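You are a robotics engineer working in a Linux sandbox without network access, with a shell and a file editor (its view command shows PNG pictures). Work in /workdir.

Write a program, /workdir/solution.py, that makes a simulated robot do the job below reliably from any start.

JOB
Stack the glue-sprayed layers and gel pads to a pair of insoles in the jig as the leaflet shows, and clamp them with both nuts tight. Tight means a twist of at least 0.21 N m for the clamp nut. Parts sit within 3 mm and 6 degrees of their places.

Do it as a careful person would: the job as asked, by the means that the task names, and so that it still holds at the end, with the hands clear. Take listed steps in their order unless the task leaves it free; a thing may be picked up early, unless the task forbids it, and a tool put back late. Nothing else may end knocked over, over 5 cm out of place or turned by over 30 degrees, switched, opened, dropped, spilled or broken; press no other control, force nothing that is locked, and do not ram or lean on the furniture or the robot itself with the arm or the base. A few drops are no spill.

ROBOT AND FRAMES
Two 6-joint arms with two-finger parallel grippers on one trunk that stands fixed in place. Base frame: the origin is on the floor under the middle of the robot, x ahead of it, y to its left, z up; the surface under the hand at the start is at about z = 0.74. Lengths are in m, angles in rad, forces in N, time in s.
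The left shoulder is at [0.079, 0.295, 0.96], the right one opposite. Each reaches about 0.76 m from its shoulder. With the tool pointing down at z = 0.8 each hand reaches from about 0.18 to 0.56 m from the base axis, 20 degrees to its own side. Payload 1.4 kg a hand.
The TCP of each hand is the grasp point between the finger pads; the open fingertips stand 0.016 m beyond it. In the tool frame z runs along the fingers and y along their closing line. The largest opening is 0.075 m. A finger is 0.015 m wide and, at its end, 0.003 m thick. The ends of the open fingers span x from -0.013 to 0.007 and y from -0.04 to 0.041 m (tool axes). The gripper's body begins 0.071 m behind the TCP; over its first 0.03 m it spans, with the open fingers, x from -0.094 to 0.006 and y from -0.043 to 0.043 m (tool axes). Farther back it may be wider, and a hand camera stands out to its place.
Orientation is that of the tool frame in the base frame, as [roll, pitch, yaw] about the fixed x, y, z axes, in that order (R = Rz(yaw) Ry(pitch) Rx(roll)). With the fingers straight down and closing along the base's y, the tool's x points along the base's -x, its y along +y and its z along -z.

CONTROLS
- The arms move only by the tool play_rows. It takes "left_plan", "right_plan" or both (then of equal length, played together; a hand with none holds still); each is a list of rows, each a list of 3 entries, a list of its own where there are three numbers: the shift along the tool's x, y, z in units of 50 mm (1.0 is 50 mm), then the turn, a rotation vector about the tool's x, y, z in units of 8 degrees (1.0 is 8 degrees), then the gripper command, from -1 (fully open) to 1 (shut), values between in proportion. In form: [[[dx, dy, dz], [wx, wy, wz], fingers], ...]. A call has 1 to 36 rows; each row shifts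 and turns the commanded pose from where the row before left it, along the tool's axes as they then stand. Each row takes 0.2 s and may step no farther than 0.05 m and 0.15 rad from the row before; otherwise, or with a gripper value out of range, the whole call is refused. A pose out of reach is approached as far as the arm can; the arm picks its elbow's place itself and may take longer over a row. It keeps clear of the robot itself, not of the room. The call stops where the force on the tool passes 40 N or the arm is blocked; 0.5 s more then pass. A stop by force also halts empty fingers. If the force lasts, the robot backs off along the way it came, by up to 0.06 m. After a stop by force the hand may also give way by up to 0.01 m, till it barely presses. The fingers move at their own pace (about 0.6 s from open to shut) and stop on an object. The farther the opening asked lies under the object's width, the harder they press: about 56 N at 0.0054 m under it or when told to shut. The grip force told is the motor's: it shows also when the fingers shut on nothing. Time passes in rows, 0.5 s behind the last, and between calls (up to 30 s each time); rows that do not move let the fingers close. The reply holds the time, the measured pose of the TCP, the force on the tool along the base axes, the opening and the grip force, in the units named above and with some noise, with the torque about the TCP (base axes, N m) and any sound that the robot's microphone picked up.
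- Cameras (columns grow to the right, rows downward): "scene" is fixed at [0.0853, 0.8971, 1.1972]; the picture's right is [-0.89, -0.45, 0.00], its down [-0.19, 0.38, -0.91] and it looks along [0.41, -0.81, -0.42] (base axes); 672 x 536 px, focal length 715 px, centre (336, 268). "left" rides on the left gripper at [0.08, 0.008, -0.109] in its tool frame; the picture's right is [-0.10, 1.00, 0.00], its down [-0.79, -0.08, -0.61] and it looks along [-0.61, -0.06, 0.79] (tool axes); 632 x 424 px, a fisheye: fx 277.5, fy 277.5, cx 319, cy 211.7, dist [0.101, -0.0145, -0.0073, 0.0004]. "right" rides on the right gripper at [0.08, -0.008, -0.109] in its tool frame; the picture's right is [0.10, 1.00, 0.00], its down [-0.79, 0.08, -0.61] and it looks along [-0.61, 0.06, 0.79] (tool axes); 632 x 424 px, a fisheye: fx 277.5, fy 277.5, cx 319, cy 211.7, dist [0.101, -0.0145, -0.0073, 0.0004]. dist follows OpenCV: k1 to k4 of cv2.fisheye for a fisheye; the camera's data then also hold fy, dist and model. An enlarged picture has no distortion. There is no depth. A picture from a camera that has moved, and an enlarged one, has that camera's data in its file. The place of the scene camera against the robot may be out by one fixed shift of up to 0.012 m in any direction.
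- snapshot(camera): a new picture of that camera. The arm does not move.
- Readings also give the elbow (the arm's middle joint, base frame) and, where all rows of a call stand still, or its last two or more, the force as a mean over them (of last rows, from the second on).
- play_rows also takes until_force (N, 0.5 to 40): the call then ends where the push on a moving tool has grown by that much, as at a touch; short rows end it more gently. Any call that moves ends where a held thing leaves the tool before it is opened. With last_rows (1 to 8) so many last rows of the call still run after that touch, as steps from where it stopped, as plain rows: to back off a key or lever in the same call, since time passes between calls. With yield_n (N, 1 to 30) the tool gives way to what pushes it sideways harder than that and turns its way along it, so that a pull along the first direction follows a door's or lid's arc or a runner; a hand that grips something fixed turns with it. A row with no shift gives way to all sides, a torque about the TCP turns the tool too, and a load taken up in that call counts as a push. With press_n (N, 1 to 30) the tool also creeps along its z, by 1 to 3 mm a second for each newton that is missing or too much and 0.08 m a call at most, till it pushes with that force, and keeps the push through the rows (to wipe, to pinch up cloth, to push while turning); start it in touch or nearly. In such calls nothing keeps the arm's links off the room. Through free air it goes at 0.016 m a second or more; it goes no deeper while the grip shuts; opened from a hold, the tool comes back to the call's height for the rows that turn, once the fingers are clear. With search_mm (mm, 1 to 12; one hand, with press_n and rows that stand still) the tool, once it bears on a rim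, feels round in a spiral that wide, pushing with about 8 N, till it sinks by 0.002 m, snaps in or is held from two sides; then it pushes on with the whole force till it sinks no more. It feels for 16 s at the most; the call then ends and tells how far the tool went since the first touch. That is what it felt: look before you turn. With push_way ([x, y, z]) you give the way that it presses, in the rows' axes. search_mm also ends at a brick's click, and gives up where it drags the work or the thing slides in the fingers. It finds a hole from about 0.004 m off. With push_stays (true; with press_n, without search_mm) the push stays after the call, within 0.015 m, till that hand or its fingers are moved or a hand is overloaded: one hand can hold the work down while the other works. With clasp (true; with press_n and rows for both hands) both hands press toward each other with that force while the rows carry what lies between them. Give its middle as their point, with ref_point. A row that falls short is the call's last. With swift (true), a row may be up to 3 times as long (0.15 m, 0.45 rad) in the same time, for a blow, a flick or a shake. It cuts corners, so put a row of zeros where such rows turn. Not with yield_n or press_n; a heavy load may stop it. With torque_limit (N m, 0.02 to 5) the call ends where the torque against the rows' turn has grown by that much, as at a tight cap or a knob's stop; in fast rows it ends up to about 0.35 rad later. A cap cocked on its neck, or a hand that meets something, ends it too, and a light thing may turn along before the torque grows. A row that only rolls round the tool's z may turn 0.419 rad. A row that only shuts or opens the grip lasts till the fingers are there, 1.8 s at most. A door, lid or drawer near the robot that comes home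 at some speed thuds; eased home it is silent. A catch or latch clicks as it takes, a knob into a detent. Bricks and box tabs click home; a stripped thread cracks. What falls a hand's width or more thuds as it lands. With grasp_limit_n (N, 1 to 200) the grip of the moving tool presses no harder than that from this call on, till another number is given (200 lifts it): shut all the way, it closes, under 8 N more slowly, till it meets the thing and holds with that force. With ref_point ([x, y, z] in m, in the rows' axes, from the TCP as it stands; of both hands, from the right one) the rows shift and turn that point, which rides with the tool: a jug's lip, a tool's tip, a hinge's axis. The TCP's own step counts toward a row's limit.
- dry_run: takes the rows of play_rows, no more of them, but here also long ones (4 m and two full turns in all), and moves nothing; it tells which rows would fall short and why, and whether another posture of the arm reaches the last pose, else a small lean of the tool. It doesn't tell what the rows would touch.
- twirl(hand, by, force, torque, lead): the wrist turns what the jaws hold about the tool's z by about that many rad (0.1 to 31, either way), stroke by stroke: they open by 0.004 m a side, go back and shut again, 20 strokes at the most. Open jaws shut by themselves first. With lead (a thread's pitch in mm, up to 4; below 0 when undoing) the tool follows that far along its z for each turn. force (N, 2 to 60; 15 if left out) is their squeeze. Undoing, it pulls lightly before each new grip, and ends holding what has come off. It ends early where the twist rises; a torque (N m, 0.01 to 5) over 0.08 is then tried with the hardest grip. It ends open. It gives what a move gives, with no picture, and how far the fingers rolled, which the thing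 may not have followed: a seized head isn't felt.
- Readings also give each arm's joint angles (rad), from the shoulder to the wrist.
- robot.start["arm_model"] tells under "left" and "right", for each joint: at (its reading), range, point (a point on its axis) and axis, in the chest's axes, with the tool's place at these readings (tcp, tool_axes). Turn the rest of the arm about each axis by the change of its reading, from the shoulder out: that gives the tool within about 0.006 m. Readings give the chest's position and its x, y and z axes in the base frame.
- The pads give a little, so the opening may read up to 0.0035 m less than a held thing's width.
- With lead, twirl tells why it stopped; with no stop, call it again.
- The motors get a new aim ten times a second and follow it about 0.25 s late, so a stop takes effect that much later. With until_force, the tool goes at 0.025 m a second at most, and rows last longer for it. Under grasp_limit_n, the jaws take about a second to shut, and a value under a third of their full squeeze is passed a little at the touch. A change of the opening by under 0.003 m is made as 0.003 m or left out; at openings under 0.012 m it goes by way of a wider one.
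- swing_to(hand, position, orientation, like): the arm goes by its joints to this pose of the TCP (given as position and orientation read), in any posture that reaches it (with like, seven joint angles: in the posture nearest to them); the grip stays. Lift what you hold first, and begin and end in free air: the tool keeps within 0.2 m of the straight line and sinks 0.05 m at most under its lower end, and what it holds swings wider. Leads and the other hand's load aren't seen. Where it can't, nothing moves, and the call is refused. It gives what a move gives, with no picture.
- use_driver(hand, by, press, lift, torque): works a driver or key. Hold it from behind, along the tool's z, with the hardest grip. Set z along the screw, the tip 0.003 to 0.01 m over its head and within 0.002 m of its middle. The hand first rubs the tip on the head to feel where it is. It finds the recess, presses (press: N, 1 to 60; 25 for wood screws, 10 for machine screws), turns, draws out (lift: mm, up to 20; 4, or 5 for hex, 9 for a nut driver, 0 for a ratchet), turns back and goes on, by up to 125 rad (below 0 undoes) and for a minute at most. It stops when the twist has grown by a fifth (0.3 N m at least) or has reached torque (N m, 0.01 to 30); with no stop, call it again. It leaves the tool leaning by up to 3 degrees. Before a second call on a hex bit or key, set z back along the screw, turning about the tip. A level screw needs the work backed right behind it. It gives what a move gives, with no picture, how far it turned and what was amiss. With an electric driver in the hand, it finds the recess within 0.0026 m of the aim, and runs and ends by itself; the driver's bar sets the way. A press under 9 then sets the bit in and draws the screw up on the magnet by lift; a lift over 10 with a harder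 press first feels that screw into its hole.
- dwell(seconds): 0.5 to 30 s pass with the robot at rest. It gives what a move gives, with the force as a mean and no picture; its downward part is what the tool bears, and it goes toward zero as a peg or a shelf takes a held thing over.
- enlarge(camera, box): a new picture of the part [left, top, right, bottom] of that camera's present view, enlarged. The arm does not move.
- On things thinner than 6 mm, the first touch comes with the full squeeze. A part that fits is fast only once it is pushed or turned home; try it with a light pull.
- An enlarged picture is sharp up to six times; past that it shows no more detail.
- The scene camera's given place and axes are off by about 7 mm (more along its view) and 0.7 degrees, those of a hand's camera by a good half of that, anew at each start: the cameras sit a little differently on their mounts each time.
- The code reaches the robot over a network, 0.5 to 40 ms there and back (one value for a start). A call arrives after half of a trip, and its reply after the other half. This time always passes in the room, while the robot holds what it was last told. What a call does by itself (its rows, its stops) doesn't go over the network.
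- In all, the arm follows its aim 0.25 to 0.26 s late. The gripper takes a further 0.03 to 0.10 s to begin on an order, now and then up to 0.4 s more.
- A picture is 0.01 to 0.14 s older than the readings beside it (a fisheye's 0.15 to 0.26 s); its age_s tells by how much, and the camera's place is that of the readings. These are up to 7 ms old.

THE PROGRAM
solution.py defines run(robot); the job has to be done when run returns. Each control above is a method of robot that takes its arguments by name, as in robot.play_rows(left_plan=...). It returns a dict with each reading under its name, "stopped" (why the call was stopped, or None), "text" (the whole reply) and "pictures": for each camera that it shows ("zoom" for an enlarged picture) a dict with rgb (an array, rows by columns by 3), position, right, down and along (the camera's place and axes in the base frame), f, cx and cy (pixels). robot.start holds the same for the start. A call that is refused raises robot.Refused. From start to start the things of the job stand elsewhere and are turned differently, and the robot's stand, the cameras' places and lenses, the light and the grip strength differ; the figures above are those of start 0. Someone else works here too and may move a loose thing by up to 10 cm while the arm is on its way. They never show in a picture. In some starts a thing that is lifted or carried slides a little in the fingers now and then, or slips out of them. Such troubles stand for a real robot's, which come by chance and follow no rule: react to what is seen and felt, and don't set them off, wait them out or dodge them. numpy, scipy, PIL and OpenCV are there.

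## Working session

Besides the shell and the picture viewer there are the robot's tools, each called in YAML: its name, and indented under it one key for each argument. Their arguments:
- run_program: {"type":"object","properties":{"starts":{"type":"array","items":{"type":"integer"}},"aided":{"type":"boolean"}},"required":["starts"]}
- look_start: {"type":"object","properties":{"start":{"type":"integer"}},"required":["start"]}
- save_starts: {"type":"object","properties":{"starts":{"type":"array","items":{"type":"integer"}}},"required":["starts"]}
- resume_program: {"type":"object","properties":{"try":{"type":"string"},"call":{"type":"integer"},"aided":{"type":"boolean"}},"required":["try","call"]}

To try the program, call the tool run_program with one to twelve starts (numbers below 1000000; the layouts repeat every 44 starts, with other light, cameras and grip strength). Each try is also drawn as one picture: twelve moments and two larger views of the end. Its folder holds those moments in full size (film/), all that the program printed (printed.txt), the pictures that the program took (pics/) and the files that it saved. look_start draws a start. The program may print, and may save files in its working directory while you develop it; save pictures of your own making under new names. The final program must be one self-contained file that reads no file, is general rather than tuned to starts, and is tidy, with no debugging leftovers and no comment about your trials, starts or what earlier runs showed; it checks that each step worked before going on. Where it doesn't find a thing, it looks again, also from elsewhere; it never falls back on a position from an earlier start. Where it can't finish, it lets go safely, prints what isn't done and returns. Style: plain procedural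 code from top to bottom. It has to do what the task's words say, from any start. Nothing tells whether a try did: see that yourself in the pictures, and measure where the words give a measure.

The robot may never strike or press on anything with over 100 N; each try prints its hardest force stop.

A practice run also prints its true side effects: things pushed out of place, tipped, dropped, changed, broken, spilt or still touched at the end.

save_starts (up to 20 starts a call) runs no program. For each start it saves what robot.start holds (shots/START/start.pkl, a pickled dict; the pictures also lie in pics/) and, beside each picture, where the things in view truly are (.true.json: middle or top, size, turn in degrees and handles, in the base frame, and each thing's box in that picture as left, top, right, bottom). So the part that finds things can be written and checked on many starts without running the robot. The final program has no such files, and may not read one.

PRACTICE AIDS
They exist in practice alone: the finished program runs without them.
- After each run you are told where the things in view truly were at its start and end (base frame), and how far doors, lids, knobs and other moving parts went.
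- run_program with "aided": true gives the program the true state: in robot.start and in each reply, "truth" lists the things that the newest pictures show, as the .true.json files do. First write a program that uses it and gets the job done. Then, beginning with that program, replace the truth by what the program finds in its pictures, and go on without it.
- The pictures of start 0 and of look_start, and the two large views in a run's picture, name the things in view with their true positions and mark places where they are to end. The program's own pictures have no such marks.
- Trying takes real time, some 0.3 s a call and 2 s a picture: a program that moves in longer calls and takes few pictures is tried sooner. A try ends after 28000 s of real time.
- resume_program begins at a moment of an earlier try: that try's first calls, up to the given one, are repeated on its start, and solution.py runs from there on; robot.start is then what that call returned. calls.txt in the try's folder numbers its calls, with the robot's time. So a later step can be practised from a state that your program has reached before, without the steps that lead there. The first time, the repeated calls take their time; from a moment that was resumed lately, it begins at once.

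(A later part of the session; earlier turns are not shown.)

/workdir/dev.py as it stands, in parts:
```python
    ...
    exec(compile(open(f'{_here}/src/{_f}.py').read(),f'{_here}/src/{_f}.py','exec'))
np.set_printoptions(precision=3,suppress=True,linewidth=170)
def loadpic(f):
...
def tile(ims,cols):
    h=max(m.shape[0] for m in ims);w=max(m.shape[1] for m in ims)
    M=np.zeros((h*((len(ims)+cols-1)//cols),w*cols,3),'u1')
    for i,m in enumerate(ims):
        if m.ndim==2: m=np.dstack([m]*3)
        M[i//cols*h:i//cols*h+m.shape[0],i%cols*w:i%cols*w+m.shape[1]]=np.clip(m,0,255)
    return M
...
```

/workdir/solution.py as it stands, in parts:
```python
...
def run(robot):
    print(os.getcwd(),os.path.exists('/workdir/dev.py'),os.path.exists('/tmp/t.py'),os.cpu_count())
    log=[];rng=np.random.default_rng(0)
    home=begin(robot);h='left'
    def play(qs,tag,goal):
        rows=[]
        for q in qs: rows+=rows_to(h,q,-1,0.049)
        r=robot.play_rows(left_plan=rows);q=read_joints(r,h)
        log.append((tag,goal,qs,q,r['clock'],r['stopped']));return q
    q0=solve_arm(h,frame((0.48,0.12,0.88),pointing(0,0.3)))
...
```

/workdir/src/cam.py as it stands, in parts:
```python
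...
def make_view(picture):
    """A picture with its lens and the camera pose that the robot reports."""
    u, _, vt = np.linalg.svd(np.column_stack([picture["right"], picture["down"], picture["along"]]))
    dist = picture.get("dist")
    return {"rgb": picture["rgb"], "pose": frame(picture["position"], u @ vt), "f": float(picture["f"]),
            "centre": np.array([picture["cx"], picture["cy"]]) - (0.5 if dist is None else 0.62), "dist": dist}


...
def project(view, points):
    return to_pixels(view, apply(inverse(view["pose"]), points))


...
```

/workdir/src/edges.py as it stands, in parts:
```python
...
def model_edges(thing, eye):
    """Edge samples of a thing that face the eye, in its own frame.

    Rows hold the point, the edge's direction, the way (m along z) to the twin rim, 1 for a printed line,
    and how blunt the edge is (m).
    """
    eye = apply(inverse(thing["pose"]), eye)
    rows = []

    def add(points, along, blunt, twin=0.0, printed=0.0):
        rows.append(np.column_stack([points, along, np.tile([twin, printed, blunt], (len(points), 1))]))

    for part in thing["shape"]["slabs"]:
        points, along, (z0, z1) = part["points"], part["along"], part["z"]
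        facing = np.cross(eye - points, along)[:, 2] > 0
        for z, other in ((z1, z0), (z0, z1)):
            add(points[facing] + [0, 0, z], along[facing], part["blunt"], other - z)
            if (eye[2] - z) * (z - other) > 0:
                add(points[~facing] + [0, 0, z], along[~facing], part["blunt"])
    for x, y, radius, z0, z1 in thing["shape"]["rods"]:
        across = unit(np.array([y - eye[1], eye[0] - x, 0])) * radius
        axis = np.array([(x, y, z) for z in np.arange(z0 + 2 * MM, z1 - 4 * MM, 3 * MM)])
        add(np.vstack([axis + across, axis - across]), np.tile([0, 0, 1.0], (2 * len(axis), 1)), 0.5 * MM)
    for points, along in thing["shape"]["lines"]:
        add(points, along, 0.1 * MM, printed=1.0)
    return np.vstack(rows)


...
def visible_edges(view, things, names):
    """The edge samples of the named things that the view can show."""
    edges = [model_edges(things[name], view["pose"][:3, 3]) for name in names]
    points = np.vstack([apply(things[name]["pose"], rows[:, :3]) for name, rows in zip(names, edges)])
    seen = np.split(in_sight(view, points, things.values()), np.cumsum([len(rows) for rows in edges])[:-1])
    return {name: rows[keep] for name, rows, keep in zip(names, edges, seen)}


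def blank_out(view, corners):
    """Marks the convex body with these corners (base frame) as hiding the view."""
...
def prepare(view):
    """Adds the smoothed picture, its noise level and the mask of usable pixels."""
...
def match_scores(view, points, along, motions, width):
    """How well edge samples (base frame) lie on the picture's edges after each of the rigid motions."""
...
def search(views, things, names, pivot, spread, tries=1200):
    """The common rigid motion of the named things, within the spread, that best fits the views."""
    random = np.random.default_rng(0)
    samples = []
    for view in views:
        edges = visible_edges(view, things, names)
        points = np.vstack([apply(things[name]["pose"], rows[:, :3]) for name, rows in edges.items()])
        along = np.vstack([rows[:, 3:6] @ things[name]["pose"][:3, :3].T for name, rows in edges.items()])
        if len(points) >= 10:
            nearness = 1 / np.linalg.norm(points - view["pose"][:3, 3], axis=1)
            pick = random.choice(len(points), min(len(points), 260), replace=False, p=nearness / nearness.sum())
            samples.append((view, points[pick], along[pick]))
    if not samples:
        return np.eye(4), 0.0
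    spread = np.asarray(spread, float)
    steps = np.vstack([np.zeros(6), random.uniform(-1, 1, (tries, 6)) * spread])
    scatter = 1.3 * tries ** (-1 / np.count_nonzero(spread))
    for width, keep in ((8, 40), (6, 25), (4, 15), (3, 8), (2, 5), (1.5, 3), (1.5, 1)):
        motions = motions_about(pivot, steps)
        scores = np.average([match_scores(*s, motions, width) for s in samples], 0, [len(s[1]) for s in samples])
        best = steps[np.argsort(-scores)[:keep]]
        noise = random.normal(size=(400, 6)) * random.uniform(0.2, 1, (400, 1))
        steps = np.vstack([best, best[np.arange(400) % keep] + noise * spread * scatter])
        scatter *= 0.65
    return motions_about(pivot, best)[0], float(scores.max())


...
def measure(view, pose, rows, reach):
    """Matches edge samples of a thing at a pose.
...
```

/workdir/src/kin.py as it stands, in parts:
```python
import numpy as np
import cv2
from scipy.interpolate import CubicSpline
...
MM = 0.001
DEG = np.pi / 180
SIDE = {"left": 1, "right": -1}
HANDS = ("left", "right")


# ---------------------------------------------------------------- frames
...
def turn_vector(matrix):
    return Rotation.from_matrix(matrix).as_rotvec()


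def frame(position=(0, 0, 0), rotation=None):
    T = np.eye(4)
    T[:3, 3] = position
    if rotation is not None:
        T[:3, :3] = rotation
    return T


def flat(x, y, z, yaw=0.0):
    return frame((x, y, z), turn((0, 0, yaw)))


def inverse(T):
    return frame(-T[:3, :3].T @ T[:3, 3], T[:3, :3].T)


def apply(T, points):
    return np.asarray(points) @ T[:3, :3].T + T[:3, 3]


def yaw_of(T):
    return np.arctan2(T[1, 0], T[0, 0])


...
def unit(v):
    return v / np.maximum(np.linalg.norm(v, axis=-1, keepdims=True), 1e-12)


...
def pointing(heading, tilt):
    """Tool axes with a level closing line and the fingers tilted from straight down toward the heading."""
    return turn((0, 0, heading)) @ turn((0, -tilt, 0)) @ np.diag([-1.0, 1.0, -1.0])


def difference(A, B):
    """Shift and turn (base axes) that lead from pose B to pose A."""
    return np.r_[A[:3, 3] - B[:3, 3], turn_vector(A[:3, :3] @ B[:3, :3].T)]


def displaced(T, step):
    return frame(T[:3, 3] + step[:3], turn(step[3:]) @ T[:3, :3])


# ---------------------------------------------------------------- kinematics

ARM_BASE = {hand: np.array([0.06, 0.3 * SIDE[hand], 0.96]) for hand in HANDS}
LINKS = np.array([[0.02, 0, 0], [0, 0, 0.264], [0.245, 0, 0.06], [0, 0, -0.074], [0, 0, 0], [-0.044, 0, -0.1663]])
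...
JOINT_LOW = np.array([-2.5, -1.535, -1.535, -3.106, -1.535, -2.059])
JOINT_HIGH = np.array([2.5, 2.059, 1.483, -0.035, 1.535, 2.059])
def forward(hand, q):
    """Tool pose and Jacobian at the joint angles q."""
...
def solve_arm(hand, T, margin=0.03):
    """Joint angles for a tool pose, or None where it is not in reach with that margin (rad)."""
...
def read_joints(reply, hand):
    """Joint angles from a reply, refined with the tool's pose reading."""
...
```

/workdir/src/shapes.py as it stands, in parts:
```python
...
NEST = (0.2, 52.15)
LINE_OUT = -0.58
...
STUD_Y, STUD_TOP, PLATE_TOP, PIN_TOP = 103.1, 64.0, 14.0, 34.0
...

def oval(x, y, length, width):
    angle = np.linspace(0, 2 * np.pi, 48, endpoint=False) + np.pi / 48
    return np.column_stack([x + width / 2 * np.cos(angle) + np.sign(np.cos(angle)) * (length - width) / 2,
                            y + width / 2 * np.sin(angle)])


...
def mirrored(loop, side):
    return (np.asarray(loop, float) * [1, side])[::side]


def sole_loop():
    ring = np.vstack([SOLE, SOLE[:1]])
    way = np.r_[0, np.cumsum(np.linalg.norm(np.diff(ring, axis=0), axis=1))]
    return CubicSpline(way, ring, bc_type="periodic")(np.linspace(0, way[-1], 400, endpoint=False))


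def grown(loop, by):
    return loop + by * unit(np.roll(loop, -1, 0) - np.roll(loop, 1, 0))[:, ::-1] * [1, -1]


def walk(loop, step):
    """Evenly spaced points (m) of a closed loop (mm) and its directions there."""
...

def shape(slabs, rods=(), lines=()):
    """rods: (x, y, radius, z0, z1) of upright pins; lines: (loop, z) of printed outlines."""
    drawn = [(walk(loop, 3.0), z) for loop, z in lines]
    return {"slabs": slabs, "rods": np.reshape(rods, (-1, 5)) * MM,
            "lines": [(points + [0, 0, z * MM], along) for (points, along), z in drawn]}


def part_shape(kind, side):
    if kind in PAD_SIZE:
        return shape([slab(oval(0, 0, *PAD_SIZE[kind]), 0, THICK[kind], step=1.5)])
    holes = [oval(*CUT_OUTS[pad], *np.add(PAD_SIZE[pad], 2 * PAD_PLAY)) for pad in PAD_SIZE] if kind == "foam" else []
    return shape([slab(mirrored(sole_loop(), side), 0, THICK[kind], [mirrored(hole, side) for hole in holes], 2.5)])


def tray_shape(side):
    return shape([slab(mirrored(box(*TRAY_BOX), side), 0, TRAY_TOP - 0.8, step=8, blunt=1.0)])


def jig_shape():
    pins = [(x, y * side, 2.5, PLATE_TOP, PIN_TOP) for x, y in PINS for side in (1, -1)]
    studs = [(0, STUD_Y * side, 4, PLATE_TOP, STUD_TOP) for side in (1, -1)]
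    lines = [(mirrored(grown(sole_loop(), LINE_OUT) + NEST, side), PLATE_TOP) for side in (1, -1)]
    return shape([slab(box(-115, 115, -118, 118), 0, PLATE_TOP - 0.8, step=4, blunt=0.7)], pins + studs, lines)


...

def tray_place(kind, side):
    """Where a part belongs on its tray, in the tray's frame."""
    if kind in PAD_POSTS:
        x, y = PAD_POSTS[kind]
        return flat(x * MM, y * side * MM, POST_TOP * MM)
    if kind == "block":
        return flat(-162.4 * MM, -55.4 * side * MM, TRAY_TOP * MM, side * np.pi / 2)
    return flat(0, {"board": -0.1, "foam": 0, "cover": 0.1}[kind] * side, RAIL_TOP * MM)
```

View /workdir/pics/b.png

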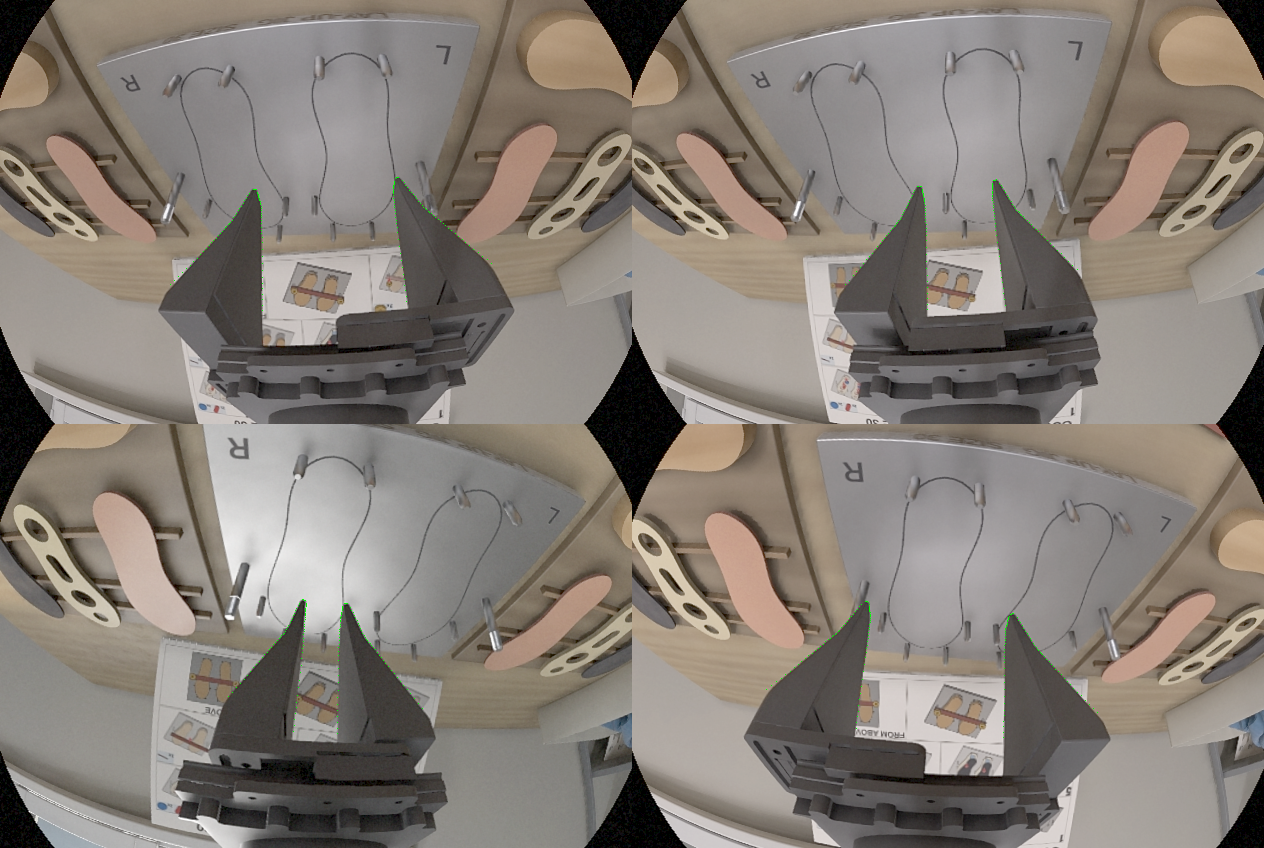

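```bash
cd /workdir && python - <<'E'
import re
s=open('src/shapes.py').read()
s=s.replace('''def shape(slabs, rods=(), lines=()):
    """rods: (x, y, radius, z0, z1) of upright pins; lines: (loop, z) of printed outlines."""
    drawn = [(walk(loop, 3.0), z) for loop, z in lines]
    return {"slabs": slabs, "rods": np.reshape(rods, (-1, 5)) * MM,
            "lines": [(points + [0, 0, z * MM], along) for (points, along), z in drawn]}
''','''def shape(slabs, rods=(), lines=()):
    """rods: (x, y, radius, z0, z1) of upright pins; lines: (points, directions, whether printed) of other edges."""
    return {"slabs": slabs, "rods": np.reshape(rods, (-1, 5)) * MM, "lines": lines}
''')
s=s.replace('''    lines = [(mirrored(grown(sole_loop(), LINE_OUT) + NEST, side), PLATE_TOP) for side in (1, -1)]
''','''    outlines = [walk(mirrored(grown(sole_loop(), LINE_OUT) + NEST, side), 3.0) for side in (1, -1)]
    lines = [(points + [0, 0, PLATE_TOP * MM], along, True) for points, along in outlines]
''')
s=s.replace('''

def oval(''','''FINGER_BACK = [(5.57, 3.3, 11.62), (5.51, 5.74, -1.99), (5.68, 7.66, -13.19), (5.86, 10.0, -19.28),
               (5.49, 13.97, -27.95), (6.57, 18.17, -40.19), (8.74, 22.59, -54.3)]
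FINGER_FRONT = [(4.0, -0.05, 13.74), (-5.18, -0.05, 13.67), (-10.68, -0.05, 7.78), (-18.2, -0.04, -0.7),
                (-33.61, 1.0, -17.88), (-45.81, 1.84, -31.28)]
FINGER_END = [(5.14, 0.12, 13.89), (5.69, 2.47, 14.28)]


def oval(''',1)
s=s.replace('''def tray_place(''','''def fingers_shape(width):
    """The outlines of both fingers as the hand's camera sees them, in the tool frame."""
    lines = []
    for side in (1, -1):
        for corners in (FINGER_BACK, FINGER_FRONT, FINGER_END):
            corners = (np.array(corners) * MM + [0, width / 2, 0]) * [1, side, 1]
            lines += [(np.linspace(a, b, 13)[1::2], np.tile(unit(b - a), (6, 1)), False)
                      for a, b in zip(corners, corners[1:])]
    return shape([], lines=lines)


def tray_place(''')
open('src/shapes.py','w').write(s)
s=open('src/edges.py').read()
s=s.replace('''    for points, along in thing["shape"]["lines"]:
        add(points, along, 0.1 * MM, printed=1.0)''','''    for points, along, printed in thing["shape"]["lines"]:
        add(points, along, 0.1 * MM, printed=printed)''')
s=re.sub(r'def blank_out.*?\n\n\n','''def mask_hand(view, tool, width, margin):
    """Marks the pixels that the fingers and the gripper's body cover, and a margin (px) round them."""
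    cover = np.zeros_like(view["free"])
    root = [(9, 27, -61), (9, 24, -72), (0, 10, -120), (0, -40, -120), (5, -40, -66), (-60, 2, -50)]
    corners = np.array(FINGER_FRONT[::-1] + FINGER_END + FINGER_BACK + root) * MM + [0, width / 2, 0]
    outline = np.linspace(corners, np.roll(corners, -1, 0), 6, axis=1).reshape(-1, 3)
    for side in (1, -1):
        pixels = project(view, apply(tool, outline * [1, side, 1]))
        cv2.fillPoly(cover, [np.round(np.clip(pixels, -5000, 5000)).astype(np.int32)], 1)
    view["free"][cv2.dilate(cover, np.ones((2 * margin + 1,) * 2, np.uint8)) > 0] = 0


''',s,count=1,flags=re.S)
open('src/edges.py','w').write(s)
s=open('src/kin.py').read()
s=s.replace('import numpy as np\nimport cv2','import time\n\nimport cv2\nimport numpy as np')
open('src/kin.py','w').write(s)
E
cat > src/arm.py <<'E'


# ---------------------------------------------------------------- where the arms truly are

ARMS = {}
THINGS = {}
FRICTION = np.array([[5, 23, 8, 15, 14, 13], [-5, -27, -18, -11, -14, -12]]) * 1e-3
WIND_UP = np.array([0.05, 0.05, 0.05, 0.08, 0.17, 0.1])
BACKLASH = 0.003
WRIST_SAG = 0.012
# Errors of an arm: joint offsets, its mounting against the table, the camera's mounting on the hand.
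ERROR_SPREAD = np.r_[[0.01, 0.015, 0.015, 0.035, 0.035, 0.025], [0.02, 0.02, 0.005, 0.01, 0.02, 0.05],
                     [0.004] * 3, [0.006] * 3]


class Unfinished(Exception):
    """A step that can't be completed."""


def new_arm(start, hand):
    q = read_joints(start, hand)
    return {"joints": q, "command": q, "slack": 0.0, "friction": FRICTION.copy(), "width": 0.075, "opening": 0.075,
            "errors": np.zeros(18), "rest": np.eye(4), "sightings": [], "fingers": (np.zeros(6), np.zeros((6, 6))),
            "mount": inverse(forward(hand, q)[0]) @ make_view(start["pictures"][hand])["pose"], "holds": None}


def sag(q):
    return -WRIST_SAG * np.array([0, 0, 0, np.sin(q[1:4].sum()), np.sin(q[4]), 0])


def link_angles(hand):
    """The read joint angles, corrected for what gives between the motors and the links."""
    arm = ARMS[hand]
    q = arm["joints"]
    return q + sag(q) - WIND_UP * (arm["command"] - q) + np.eye(6)[0] * arm["slack"]


def arm_stand(hand):
    return displaced(frame(ARM_BASE[hand]), ARMS[hand]["errors"][6:12]) @ frame(-ARM_BASE[hand])


def camera_mount(hand):
    return displaced(ARMS[hand]["mount"], ARMS[hand]["errors"][12:])


def modelled_tool(hand, angles):
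    return arm_stand(hand) @ forward(hand, angles + ARMS[hand]["errors"][:6])[0]


def tool_pose(hand):
    return ARMS[hand]["rest"] @ modelled_tool(hand, link_angles(hand))


def joints_for(hand, pose, margin=0.05):
    """The joint readings at which the tool truly stands at the pose, or None."""
    q = solve_arm(hand, inverse(ARMS[hand]["rest"] @ arm_stand(hand)) @ pose, margin)
    if q is None:
        return None
    q = q - ARMS[hand]["errors"][:6] - sag(q)
    return q if np.all(q > JOINT_LOW + margin) and np.all(q < JOINT_HIGH - margin) else None


def calibrate(hand):
    """Fits the arm's errors to the camera poses that its pictures have shown."""
    arm = ARMS[hand]
    seen_mount, sureness = arm["fingers"]
    noise = np.array([0.4 * MM] * 3 + [0.0012] * 3)
    for scale in (1000, 30, 5, 3):
        H, g = np.diag(ERROR_SPREAD ** -2), -arm["errors"] / ERROR_SPREAD ** 2
        H[12:, 12:] += sureness
        g[12:] += sureness @ (seen_mount - arm["errors"][12:])
        for angles, seen in arm["sightings"]:
            tool, J = forward(hand, angles + arm["errors"][:6])
            tool = arm_stand(hand) @ tool
            camera = tool @ camera_mount(hand)
            A = np.hstack([lever(camera[:3, 3] - tool[:3, 3]) @ J, lever(camera[:3, 3] - ARM_BASE[hand]),
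                           np.kron(np.eye(2), tool[:3, :3])]) / noise[:, None]
            miss = difference(seen, camera) / noise
            weight = 1 / (1 + np.mean(miss ** 2) / scale ** 2)
            H += weight * A.T @ A
            g += weight * A.T @ miss
        arm["errors"] = arm["errors"] + np.linalg.solve(H, g)
    arm["rest"] = np.eye(4)


# ---------------------------------------------------------------- moving

def carried_by(name):
    """The thing and all that rests on it."""
    return [name] + [n for other in THINGS if THINGS[other]["on"] == name for n in carried_by(other)]


def shift_thing(name, motion):
    for each in carried_by(name):
        THINGS[each]["pose"] = motion @ THINGS[each]["pose"]


def note_joints(hand, q):
    arm = ARMS[hand]
    arm["slack"] = np.clip(arm["slack"] + arm["joints"][0] - q[0], -BACKLASH, BACKLASH)
    arm["joints"] = q
    if arm["holds"]:
        THINGS[arm["holds"]]["pose"] = tool_pose(hand) @ arm["grip"]


def note_reply(reply):
    for hand in HANDS:
        ARMS[hand]["width"] = reply[hand + "_gripper_width"]
        note_joints(hand, read_joints(reply, hand))
    return reply


def rows_between(hand, a, b, pace):
    """Joint commands from a to b, at most pace (m) apart at the tool."""
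    for count in range(1, 400):
        commands = np.linspace(a, b, count + 1)
        poses = [forward(hand, q)[0] for q in commands]
        steps = np.array([difference(B, A) for A, B in zip(poses, poses[1:])])
        shift, turning = np.linalg.norm(steps[:, :3], axis=1).max(), np.linalg.norm(steps[:, 3:], axis=1).max()
        if shift < min(pace, 0.048) and turning < min(8 * pace, 0.145):
            break
    return list(commands[1:])


def plan(hand, stops):
    """Joint commands through the stops, (pose, m per row) each, that lead every joint by its friction."""
    arm = ARMS[hand]
    here, commands, passed = arm["joints"], [arm["command"]], []
    for pose, pace in stops:
        goal = joints_for(hand, pose, 0.03)
        if goal is None:
            raise Unfinished(f"the {hand} hand doesn't reach {np.round(pose[:3, 3], 3)}")
        share = np.clip(0.5 + (goal - here) / 0.003, 0, 1)
        lead = share * arm["friction"][0] + (1 - share) * arm["friction"][1]
        for q in ([here] if pace < 0.015 else []) + rows_between(hand, here, goal, pace):
            commands += rows_between(hand, commands[-1], q + lead, 0.048)
        passed.append((here, goal))
        here = goal
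    return commands[1:], passed


def play(robot, commands, **options):
    """Plays joint commands for one hand or both."""
    count = max(len(each) for each in commands.values())
    plans = {}
    for hand, each in commands.items():
        poses = [forward(hand, q)[0] for q in [ARMS[hand]["command"], *each] + each[-1:] * (count - len(each))]
        steps = [inverse(A) @ B for A, B in zip(poses, poses[1:])]
        fingers = float(np.clip(1 - ARMS[hand]["opening"] / 0.0375, -1, 1))
        plans[hand] = [[(T[:3, 3] / 0.05).round(9).tolist(), (turn_vector(T[:3, :3]) / (8 * DEG)).round(9).tolist(),
                        fingers] for T in steps]
        ARMS[hand]["command"] = each[-1]
    for first in range(0, count, 36):
        reply = robot.play_rows(**{hand + "_plan": rows[first:first + 36] for hand, rows in plans.items()}, **options)
        if reply["stopped"]:
            print("stopped", reply["stopped"])
            break
    return reply


def move_hands(robot, ways, **options):
    """Takes each hand through its stops and learns its joints' friction from how far they trail."""
    plans = {hand: plan(hand, stops) for hand, stops in ways.items()}
    reply = play(robot, {hand: commands for hand, (commands, _) in plans.items()}, **options)
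    for hand, (_, passed) in plans.items():
        arm = ARMS[hand]
        for before, _ in passed:
            note_joints(hand, before)
        before, goal = passed[-1]
        trail = arm["command"] - read_joints(reply, hand)
        for row, moved in enumerate((goal - before > 0.025, before - goal > 0.025)):
            arm["friction"][row] += 0.25 * moved * np.clip(trail - arm["friction"][row], -0.008, 0.008)
    return note_reply(reply)


def move(robot, hand, *stops, **options):
    return move_hands(robot, {hand: stops}, **options)


def set_fingers(robot, hand, opening, rows=1, **options):
    ARMS[hand]["opening"] = opening
    return note_reply(play(robot, {hand: [ARMS[hand]["command"]] * rows}, **options))


def swing(robot, hand, q):
    """Sets the arm's command anew, by its joints."""
    T = forward(hand, q)[0]
    ARMS[hand]["command"] = q
    return note_reply(robot.swing_to(hand=hand, position=T[:3, 3].tolist(),
                                     orientation=Rotation.from_matrix(T[:3, :3]).as_euler("xyz").tolist()))
E
cat > src/look.py <<'E'


# ---------------------------------------------------------------- fitting things to pictures

def lying(shift, turning):
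    """The spread of a pose that lies flat."""
    return np.array([shift, shift, 1e-6, 1e-6, 1e-6, turning])


def loose(shift, turning):
    return np.array([shift] * 3 + [turning] * 3)


def fit(views, things, names, free, camera, reaches=(5, 3)):
    """Adjusts the views' common camera and the free things, within their spreads, to the named things' edges.

    Returns for each thing how many of its edge samples are in sight and the share of them that is matched,
    and the information matrix of the camera's pose.
    """
    spread = np.concatenate([camera, *free.values()])
    total = np.zeros(len(spread))
    held = [name for name in things if things[name]["on"] == views[0].get("hand", "")]
    groups = {name: carried_by(name) for name in free}
    for turn_number, reach in enumerate(reaches):
        if turn_number % 2 == 0:
            edges = [(view, name, rows) for view in views
                     for name, rows in visible_edges(view, things, names).items() if len(rows)]
        if not edges:
            return {name: (0, 0.0) for name in names}, np.zeros((6, 6))
        eye = views[0]["pose"]
        blocks, offsets = [], []
        for view, name, rows in edges:
            points, gradient, offset, noise = measure(view, things[name]["pose"], rows, reach)
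            movers = [(-1.0 * (name not in held), eye)] + [(name in groups[n], things[n]["pose"]) for n in free]
            blocks.append(np.hstack([sign * np.hstack([gradient, np.cross(points - T[:3, 3], gradient)])
                                     for sign, T in movers]) / noise[:, None])
            offsets.append(np.nan_to_num(offset / noise, nan=1e4))
        A, b, step = np.vstack(blocks), np.concatenate(offsets), np.zeros(len(spread))
        for k in range(7):
            weighted = A.T / (1 + ((b - A @ step) / max(1, reach * 0.65 ** k)) ** 2) ** 2
            step = np.linalg.solve(weighted @ A + np.diag(spread ** -2), weighted @ b - total / spread ** 2)
        total += step
        for name, own in zip(free, step[6:].reshape(-1, 6)):
            shift_thing(name, displaced(things[name]["pose"], own) @ inverse(things[name]["pose"]))
        motion = displaced(eye, step[:6]) @ inverse(eye)
        for each in views + [things[name] for name in held]:
            each["pose"] = motion @ each["pose"]
    owner = np.concatenate([[name] * len(rows) for _, name, rows in edges])
    matched = np.abs(b - A @ step) < 1.5
    counts = {name: int(np.sum(owner == name)) for name in names}
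    return ({name: (count, matched[owner == name].sum() / max(count, 1)) for name, count in counts.items()},
            (weighted @ A)[:6, :6])


def take_view(robot, hand, at=None, size=160, margin=3, wait=0.4):
    """A picture by the hand's camera, with its true pose as far as known; with at, enlarged round that point."""
    arm = ARMS[hand]
    time.sleep(wait)
    if at is None:
        view = make_view(robot.snapshot(camera=hand)["pictures"][hand])
    else:
        wide = {**make_view(robot.start["pictures"][hand]), "pose": tool_pose(hand) @ camera_mount(hand)}
        corner = np.clip(project(wide, at) - size / 2, 0, np.array(wide["rgb"].shape[1::-1]) - size).astype(int)
        view = make_view(robot.enlarge(camera=hand, box=np.r_[corner, corner + size].tolist())["pictures"]["zoom"])
    read, J = forward(hand, arm["joints"])
    note_joints(hand, arm["joints"] + np.linalg.solve(J, difference(view["pose"] @ inverse(arm["mount"]), read)))
    view.update(hand=hand, pose=tool_pose(hand) @ camera_mount(hand))
    prepare(view)
    if margin:
        mask_hand(view, tool_pose(hand), arm["width"], margin if at is None else 2 * margin)
    return view


def trust_view(view):
    """Takes the tool's place, and that of what it holds, from a fitted view."""
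    hand = view["hand"]
    tool = view["pose"] @ inverse(camera_mount(hand))
    ARMS[hand]["rest"] = tool @ inverse(modelled_tool(hand, link_angles(hand)))
    if ARMS[hand]["holds"]:
        ARMS[hand]["grip"] = inverse(tool) @ THINGS[ARMS[hand]["holds"]]["pose"]


def learn_arm(view):
    ARMS[view["hand"]]["sightings"].append((link_angles(view["hand"]), view["pose"]))
    calibrate(view["hand"])


def learn_fingers(robot, hand):
    """Measures how the camera sits on the hand from the outlines of the fingers."""
    arm = ARMS[hand]
    view = take_view(robot, hand, apply(tool_pose(hand), (0, 0, -0.015)), 230, margin=0, wait=0)
    view["pose"] = camera_mount(hand)
    fingers = {"fingers": {"shape": fingers_shape(arm["width"]), "pose": np.eye(4), "on": None}}
    for spread in (12 * MM, 3 * MM):
        view["pose"] = inverse(search([view], fingers, ["fingers"], np.eye(4), loose(spread, 0))[0]) @ view["pose"]
    seen, sureness = fit([view], fingers, ["fingers"], {}, loose(4 * MM, 0.008), (8, 5, 3, 3))
    LOG('fingers', hand, seen, difference(view["pose"], arm["mount"]) * 1000)
    if seen["fingers"][1] < 0.6:
        return False
    sureness = np.linalg.inv(np.linalg.inv(sureness) + np.diag(loose(0.1 * MM, 0.0005) ** 2))
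    before, sure_before = arm["fingers"]
    both = sure_before @ before + sureness @ difference(view["pose"], arm["mount"])
    arm["fingers"] = (np.linalg.solve(sure_before + sureness, both), sure_before + sureness)
    calibrate(hand)
    return True
E
python - <<'E'
s=open('/workdir/src/kin.py').read()
s=s.replace('''

# ---------------------------------------------------------------- kinematics''','''

def lever(offset):
    """Carries a small shift and turn over to a point at that offset."""
    return np.block([[np.eye(3), np.cross(offset, np.eye(3))], [np.zeros((3, 3)), np.eye(3)]])


# ---------------------------------------------------------------- kinematics''')
open('/workdir/src/kin.py','w').write(s)
import numpy as np
r=np.array([1.,2,3]);w=np.array([.3,-.2,.5]);print(np.cross(r,np.eye(3))@w,np.cross(w,r))
import pickle
for s in range(0,34,3):
    d=pickle.load(open(f'/workdir/shots/{s}/start.pkl','rb'));print(s,d['left_position'],d['right_position'],d['left_orientation'],d['pictures']['left']['f'],d['pictures']['left']['rgb'].shape,d['chest position'])
E
```

```text
[-1.6 -0.4  0.8] [-1.6 -0.4  0.8]
0 [0.3298, 0.219, 0.9572] [0.2809, -0.434, 0.9757] [3.133, 0.002, 3.133] 277.5 (424, 632, 3) [0.0001, 0.0001, 0.96]
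3 [0.353, 0.2362, 0.9569] [0.2593, -0.0758, 1.0174] [-3.131, -0.005, 3.133] 277.5 (424, 632, 3) [-0.0001, 0.0, 0.96]
6 [0.2836, 0.4238, 0.954] [0.3247, -0.2221, 0.9579] [3.138, -0.021, -3.131] 277.5 (424, 632, 3) [-0.0002, 0.0001, 0.9599]
9 [0.2592, 0.4636, 1.0184] [0.3058, -0.13, 0.9932] [3.138, -0.003, -3.131] 277.5 (424, 632, 3) [-0.0, -0.0, 0.96]
12 [0.3137, 0.1197, 0.958] [0.3336, -0.2088, 0.9576] [3.138, 0.005, 3.137] 277.5 (424, 632, 3) [-0.0001, 0.0001, 0.9601]
15 [0.3052, 0.1304, 0.9838] [0.3521, -0.1758, 0.9577] [-3.133, -0.003, 3.126] 277.5 (424, 632, 3) [0.0001, -0.0002, 0.9602]
18 [0.2742, 0.4475, 0.9939] [0.2808, -0.1792, 0.995] [3.134, -0.004, -3.133] 277.5 (424, 632, 3) [0.0, 0.0001, 0.9598]
21 [0.2954, 0.5561, 0.9597] [0.2823, -0.4359, 0.9824] [3.13, 0.007, -3.128] 277.5 (424, 632, 3) [-0.0001, -0.0001, 0.9599]
24 [0.3077, 0.1241, 0.9873] [0.2954, -0.1525, 1.0229] [-3.133, -0.003, 3.13] 277.5 (424, 632, 3) [0.0, 0.0002, 0.9599]
27 [0.3167, 0.1123, 0.9582] [0.3136, -0.239, 1.0247] [3.136, 0.007, 3.137] 277.5 (424, 632, 3) [-0.0001, 0.0, 0.96]
30 [0.2965, 0.15, 1.0035] [0.2641, -0.0617, 0.9961] [-3.13, 0.0, 3.13] 277.5 (424, 632, 3) [0.0001, 0.0, 0.9601]
33 [0.2753, 0.446, 0.9863] [0.3309, -0.2145, 0.9576] [3.133, -0.004, -3.133] 277.5 (424, 632, 3) [-0.0, 0.0, 0.9599]
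```

```bash
cd /workdir && export OMP_NUM_THREADS=1 OPENBLAS_NUM_THREADS=1 && python - <<'E'
s=open('src/edges.py').read()
s=s.replace('''    random = np.random.default_rng(0)
    samples = []''','''    samples = []''').replace('random.choice','RANDOM.choice').replace('random.uniform','RANDOM.uniform').replace('random.normal','RANDOM.normal')
s=s.replace('''        scores = np.average([match_scores(*s, motions, width) for s in samples], 0, [len(s[1]) for s in samples])
''','''        scores = np.concatenate([
            np.average([match_scores(*s, some, width) for s in samples], 0, [len(s[1]) for s in samples])
            for some in np.array_split(motions, 1 + len(motions) // 250)])
''')
open('src/edges.py','w').write(s)
s=open('src/kin.py').read()
s=s.replace('HANDS = ("left", "right")\n','HANDS = ("left", "right")\nRANDOM = np.random.default_rng(0)\n')
open('src/kin.py','w').write(s)
E
echo "kin cam shapes edges arm look survey" > src/order.txt
cat > src/survey.py <<'E'


# ---------------------------------------------------------------- the survey

FAST, EASY, SLOW = 0.04, 0.02, 0.008
STEADY = loose(1.0 * MM, 0.003)


def tool_at(position, heading=0.0, tilt=0.0):
    return frame(position, pointing(heading, tilt))


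def add_tray(side):
    """Enters a tray with its parts, in the middle of the region where it is sought."""
    sign, tray = SIDE[side], side + " tray"
    THINGS[tray] = {"shape": tray_shape(sign), "pose": flat(0.59, 0.31 * sign, TABLE), "on": None}
    for kind in THICK:
        THINGS[f"{side} {kind}"] = {"shape": part_shape(kind, sign), "on": tray,
                                    "pose": THINGS[tray]["pose"] @ tray_place(kind, sign)}


def find_tray(view, side):
    """Finds a tray in a view whose camera is only roughly known, and levels the camera by it."""
    tray, reported = side + " tray", view["pose"]
    for _ in range(4):
        add_tray(side)
        names, view["pose"] = carried_by(tray), reported
        for spread, tries in (([0.17, 0.15, 0.01, 0.04, 0.04, 0.12], 9000), ([0.02, 0.02, 0.02, 0.07, 0.07, 0.06], 1500)):
            pivot = THINGS[tray]["pose"] @ frame((-0.07, 0, 0))
            shift_thing(tray, search([view], THINGS, names, pivot, spread, tries)[0])
        found = THINGS[tray]["pose"]
        level = displaced(reported, np.r_[0, 0, 0, np.cross(found[:3, 2], (0, 0, 1))]) @ inverse(reported) @ found
        motion = flat(*level[:2, 3], TABLE, yaw_of(level)) @ inverse(found)
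        shift_thing(tray, motion)
        view["pose"] = motion @ view["pose"]
        seen = fit([view], THINGS, names, {}, loose(0.02, 0.1), (8, 5, 3, 3))[0]
        LOG('tray', side, seen)
        if sum(count > 15 and share > 0.75 for count, share in seen.values()) >= 5:
            return True
    return False


def find_jig(view, middle):
    """Finds the jig near the middle, whichever way round it stands."""
    THINGS["jig"] = {"shape": jig_shape(), "on": None}
    best = (0, flat(*middle, TABLE))
    for quarter in (0, 0, 2, 1, 3, 0, 2, 1, 3):
        THINGS["jig"]["pose"] = flat(*middle, TABLE, quarter * np.pi / 2)
        for spread, tries in (([0.06, 0.04, 0, 0, 0, 0.15], 1500), ([0.008, 0.008, 0, 0, 0, 0.04], 300)):
            shift_thing("jig", search([view], THINGS, ["jig"], THINGS["jig"]["pose"], spread, tries)[0])
        count, share = fit([view], THINGS, ["jig"], {"jig": lying(0.01, 0.1)}, STEADY / 100)[0]["jig"]
        LOG('jig', quarter, count, share)
        if count > 100 and share > best[0]:
            best = (share, THINGS["jig"]["pose"])
        if best[0] > 0.85:
            break
    THINGS["jig"]["pose"] = best[1]
    return best[0] > 0.65
E
cat > devlog.py <<'E'
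import pickle,os,sys
np.set_printoptions(precision=2,suppress=True,linewidth=190)
_T0=time.time()
def _fmt(a):
    if isinstance(a,dict): return ' '.join(f"{k.replace('left ','L').replace('right ','R')}:{_fmt(v)}" for k,v in a.items() if not (isinstance(v,tuple) and len(v)==2 and np.isscalar(v[0]) and v[0]==0))
    if isinstance(a,tuple): return '/'.join(_fmt(x) for x in a)
    if isinstance(a,(float,np.floating)): return '%.2f'%a
    return str(a)
def LOG(*a): print(*[_fmt(x) for x in a],flush=True)
E
python - <<'E'
s=open('/workdir/dev.py').read()
s=s.replace("np.set_printoptions","exec(open(_here+'/devlog.py').read())\nnp.set_printoptions")
open('/workdir/dev.py','w').write(s)
E
cat > /tmp/a.py <<'E'
import sys;sys.path.insert(0,'/workdir')
from dev import *
import dev
L=[]
dev.LOG=lambda *a:L.append(a)
for st in range(int(sys.argv[1]),24,2):
    d=pickle.load(open(f'shots/{st}/start.pkl','rb'))
    T=json.load(open(f'shots/{st}/pics/000_scene.true.json'))['things']
    for h in HANDS:
        THINGS.clear();L.clear()
        v=prepare(make_view(d['pictures'][h]));mask_hand(v,forward(h,read_joints(d,h))[0],0.075,12);t=time.time()
        ok=find_tray(v,h);t1=time.time()
        P=THINGS[h+' tray']['pose'][:2,3]
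        ok2=ok and find_jig(v,P-[0.026,0.311*SIDE[h]])
        print(st,h,d[h+'_position'][1],ok,sum(l[0]=='tray' for l in L),'%.1f'%(t1-t),(P-T[2 if h=='left' else 10]['centre'][:2])*1000,ok2,[(l[1],round(float(l[3]),2)) for l in L if l[0]=='jig'],'%.1f'%(time.time()-t1),flush=True)
E
python /tmp/a.py 0 > /tmp/o0 2>&1 & python /tmp/a.py 1 >/tmp/o1 2>&1; wait; cat /tmp/o0 /tmp/o1
```

```text
0 left 0.219 True 1 1.2 [-7.333  4.991] True [(0, 0.88)] 0.5
0 right -0.434 True 1 1.2 [ 5.944 -6.002] True [(0, 0.71), (0, 0.71), (2, 0.52), (1, 0.34), (3, 0.35), (0, 0.71), (2, 0.51), (1, 0.29), (3, 0.36)] 3.4
2 left 0.1877 True 1 1.0 [-1.689 -9.959] True [(0, 0.92)] 0.4
2 right -0.4562 True 1 1.0 [-15.563  29.007] True [(0, 0.72), (0, 0.72), (2, 0.49), (1, 0.34), (3, 0.36), (0, 0.72), (2, 0.49), (1, 0.34), (3, 0.28)] 3.7
4 left 0.1287 True 1 1.1 [  8.945 -14.665] True [(0, 0.83), (0, 0.84), (2, 0.57), (1, 0.39), (3, 0.42), (0, 0.83), (2, 0.57), (1, 0.39), (3, 0.42)] 3.3
4 right -0.1365 True 1 1.2 [-2.627 -3.189] True [(0, 0.85)] 0.4
6 left 0.4238 True 1 1.0 [13.355  8.338] True [(0, 0.8), (0, 0.8), (2, 0.5), (1, 0.43), (3, 0.4), (0, 0.8), (2, 0.5), (1, 0.43), (3, 0.38)] 3.6
6 right -0.2221 True 1 1.1 [5.33 5.9 ] True [(0, 0.84), (0, 0.84), (2, 0.6), (1, 0.5), (3, 0.49), (0, 0.84), (2, 0.6), (1, 0.5), (3, 0.3)] 3.8
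8 left 0.4882 True 1 1.2 [-5.894  6.717] True [(0, 0.83), (0, 0.84), (2, 0.58), (1, 0.32), (3, 0.37), (0, 0.83), (2, 0.56), (1, 0.33), (3, 0.34)] 3.8
8 right -0.1112 True 1 1.2 [-5.205  5.847] True [(0, 0.92)] 0.4
10 left 0.119 True 1 1.1 [  8.102 -10.911] True [(0, 0.9)] 0.4
10 right -0.1481 True 1 1.1 [-6.47  -4.809] True [(0, 0.93)] 0.4
12 left 0.1197 True 1 1.2 [ -6.948 -13.406] True [(0, 0.93)] 0.5
12 right -0.2088 True 1 1.2 [-6.938 -6.977] True [(0, 0.94)] 0.4
14 left 0.1383 True 1 1.0 [ 3.351 -6.6  ] True [(0, 0.85)] 0.4
14 right -0.1141 True 1 1.1 [  3.528 -10.386] True [(0, 0.85)] 0.4
16 left 0.1391 True 1 1.1 [18.788 -9.881] True [(0, 0.35), (0, 0.35), (2, 0.33), (1, 0.62), (3, 0.87)] 2.1
16 right -0.1244 True 1 1.1 [ -9.569 -23.784] True [(0, 0.3), (0, 0.29), (2, 0.32), (1, 0.6), (3, 0.85)] 1.9
18 left 0.4475 True 1 1.2 [ 3.777 13.328] True [(0, 0.78), (0, 0.78), (2, 0.47), (1, 0.35), (3, 0.35), (0, 0.79), (2, 0.47), (1, 0.27), (3, 0.24)] 3.7
18 right -0.1792 True 1 1.1 [  8.625 -14.566] True [(0, 0.84), (0, 0.84), (2, 0.55), (1, 0.38), (3, 0.37), (0, 0.84), (2, 0.55), (1, 0.38), (3, 0.39)] 3.3
20 left 0.04 True 1 1.1 [-21.465   0.449] True [(0, 0.61), (0, 0.6), (2, 0.9)] 1.2
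20 right -0.2657 True 1 1.1 [12.472 13.634] True [(0, 0.66), (0, 0.66), (2, 0.91)] 1.3
22 left 0.1755 True 1 1.2 [-12.92   18.977] True [(0, 0.85)] 0.4
22 right -0.1483 True 1 1.2 [13.075 30.961] True [(0, 0.92)] 0.4
1 left 0.1437 True 1 1.2 [-10.672  -0.145] True [(0, 0.73), (0, 0.72), (2, 0.56), (1, 0.43), (3, 0.46), (0, 0.72), (2, 0.56), (1, 0.43), (3, 0.46)] 3.2
1 right -0.4583 True 1 0.8 [-1.883  5.675] True [(0, 0.76), (0, 0.76), (2, 0.55), (1, 0.37), (3, 0.3), (0, 0.76), (2, 0.42), (1, 0.36), (3, 0.36)] 2.6
3 left 0.2362 True 1 1.2 [ 10.625 -18.851] True [(0, 0.87)] 0.4
3 right -0.0758 True 1 1.2 [-5.064 -7.159] True [(0, 0.84), (0, 0.84), (2, 0.59), (1, 0.42), (3, 0.41), (0, 0.84), (2, 0.59), (1, 0.41), (3, 0.41)] 3.2
5 left 0.1409 True 1 1.0 [-1.904 23.891] True [(0, 0.88)] 0.4
5 right -0.1306 True 1 1.0 [1.621 9.82 ] True [(0, 0.88)] 0.5
7 left 0.1833 True 1 1.3 [-6.459  1.917] True [(0, 0.82), (0, 0.82), (2, 0.68), (1, 0.54), (3, 0.54), (0, 0.83), (2, 0.69), (1, 0.54), (3, 0.54)] 3.9
7 right -0.4586 True 1 1.2 [ 4.534 12.224] False [(0, 0.58), (0, 0.57), (2, 0.44), (1, 0.24), (3, 0.31), (0, 0.58), (2, 0.44), (1, 0.29), (3, 0.29)] 3.8
9 left 0.4636 True 1 1.1 [-2.471 -0.756] True [(0, 0.83), (0, 0.83), (2, 0.6), (1, 0.44), (3, 0.41), (0, 0.83), (2, 0.6), (1, 0.44), (3, 0.41)] 4.0
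9 right -0.13 True 1 1.2 [  2.901 -11.597] True [(0, 0.89)] 0.5
11 left 0.21 True 1 1.2 [-9.351 15.829] True [(0, 0.88)] 0.4
11 right -0.4387 True 1 1.1 [  2.765 -24.387] False [(0, 0.45), (0, 0.61), (2, 0.51), (1, 0.35), (3, 0.38), (0, 0.62), (2, 0.4), (1, 0.38), (3, 0.38)] 4.0
13 left 0.1184 True 1 1.1 [ 2.473 -4.555] True [(0, 0.88)] 0.4
13 right -0.1134 True 1 1.1 [-7.471 -7.644] True [(0, 0.85)] 0.5
15 left 0.1304 True 1 1.3 [-17.753  13.59 ] True [(0, 0.87)] 0.4
15 right -0.1758 True 1 1.1 [5.657 6.245] True [(0, 0.9)] 0.4
17 left 0.132 True 1 1.1 [-5.085 18.671] False [(0, 0.64), (0, 0.63), (2, 0.54), (1, 0.33), (3, 0.33), (0, 0.63), (2, 0.54), (1, 0.32), (3, 0.33)] 3.8
17 right -0.5395 True 2 2.3 [ 17.867 -17.217] False [(0, 0.5), (0, 0.41), (2, 0.39), (1, 0.32), (3, 0.23), (0, 0.41), (2, 0.39), (1, 0.32), (3, 0.19)] 3.6
19 left 0.1052 False 4 4.2 [  6.445 -26.448] False [] 0.0
19 right -0.1667 True 1 1.1 [-0.51 14.99] False [(0, 0.64), (0, 0.64), (2, 0.53), (1, 0.37), (3, 0.34), (0, 0.63), (2, 0.52), (1, 0.38), (3, 0.34)] 3.8
21 left 0.5561 True 1 1.1 [8.075 5.685] True [(0, 0.77), (0, 0.77), (2, 0.54), (1, 0.38), (3, 0.4), (0, 0.77), (2, 0.54), (1, 0.38), (3, 0.29)] 3.7
21 right -0.4359 True 1 1.2 [3.056 5.492] False [(0, 0.52), (0, 0.51), (2, 0.44), (1, 0.32), (3, 0.31), (0, 0.52), (2, 0.44), (1, 0.31), (3, 0.31)] 3.8
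23 left 0.197 True 1 1.0 [ 5.018 -4.903] True [(0, 0.89)] 0.4
23 right -0.1136 True 1 1.1 [ -4.936 -11.907] True [(0, 0.91)] 0.3
```

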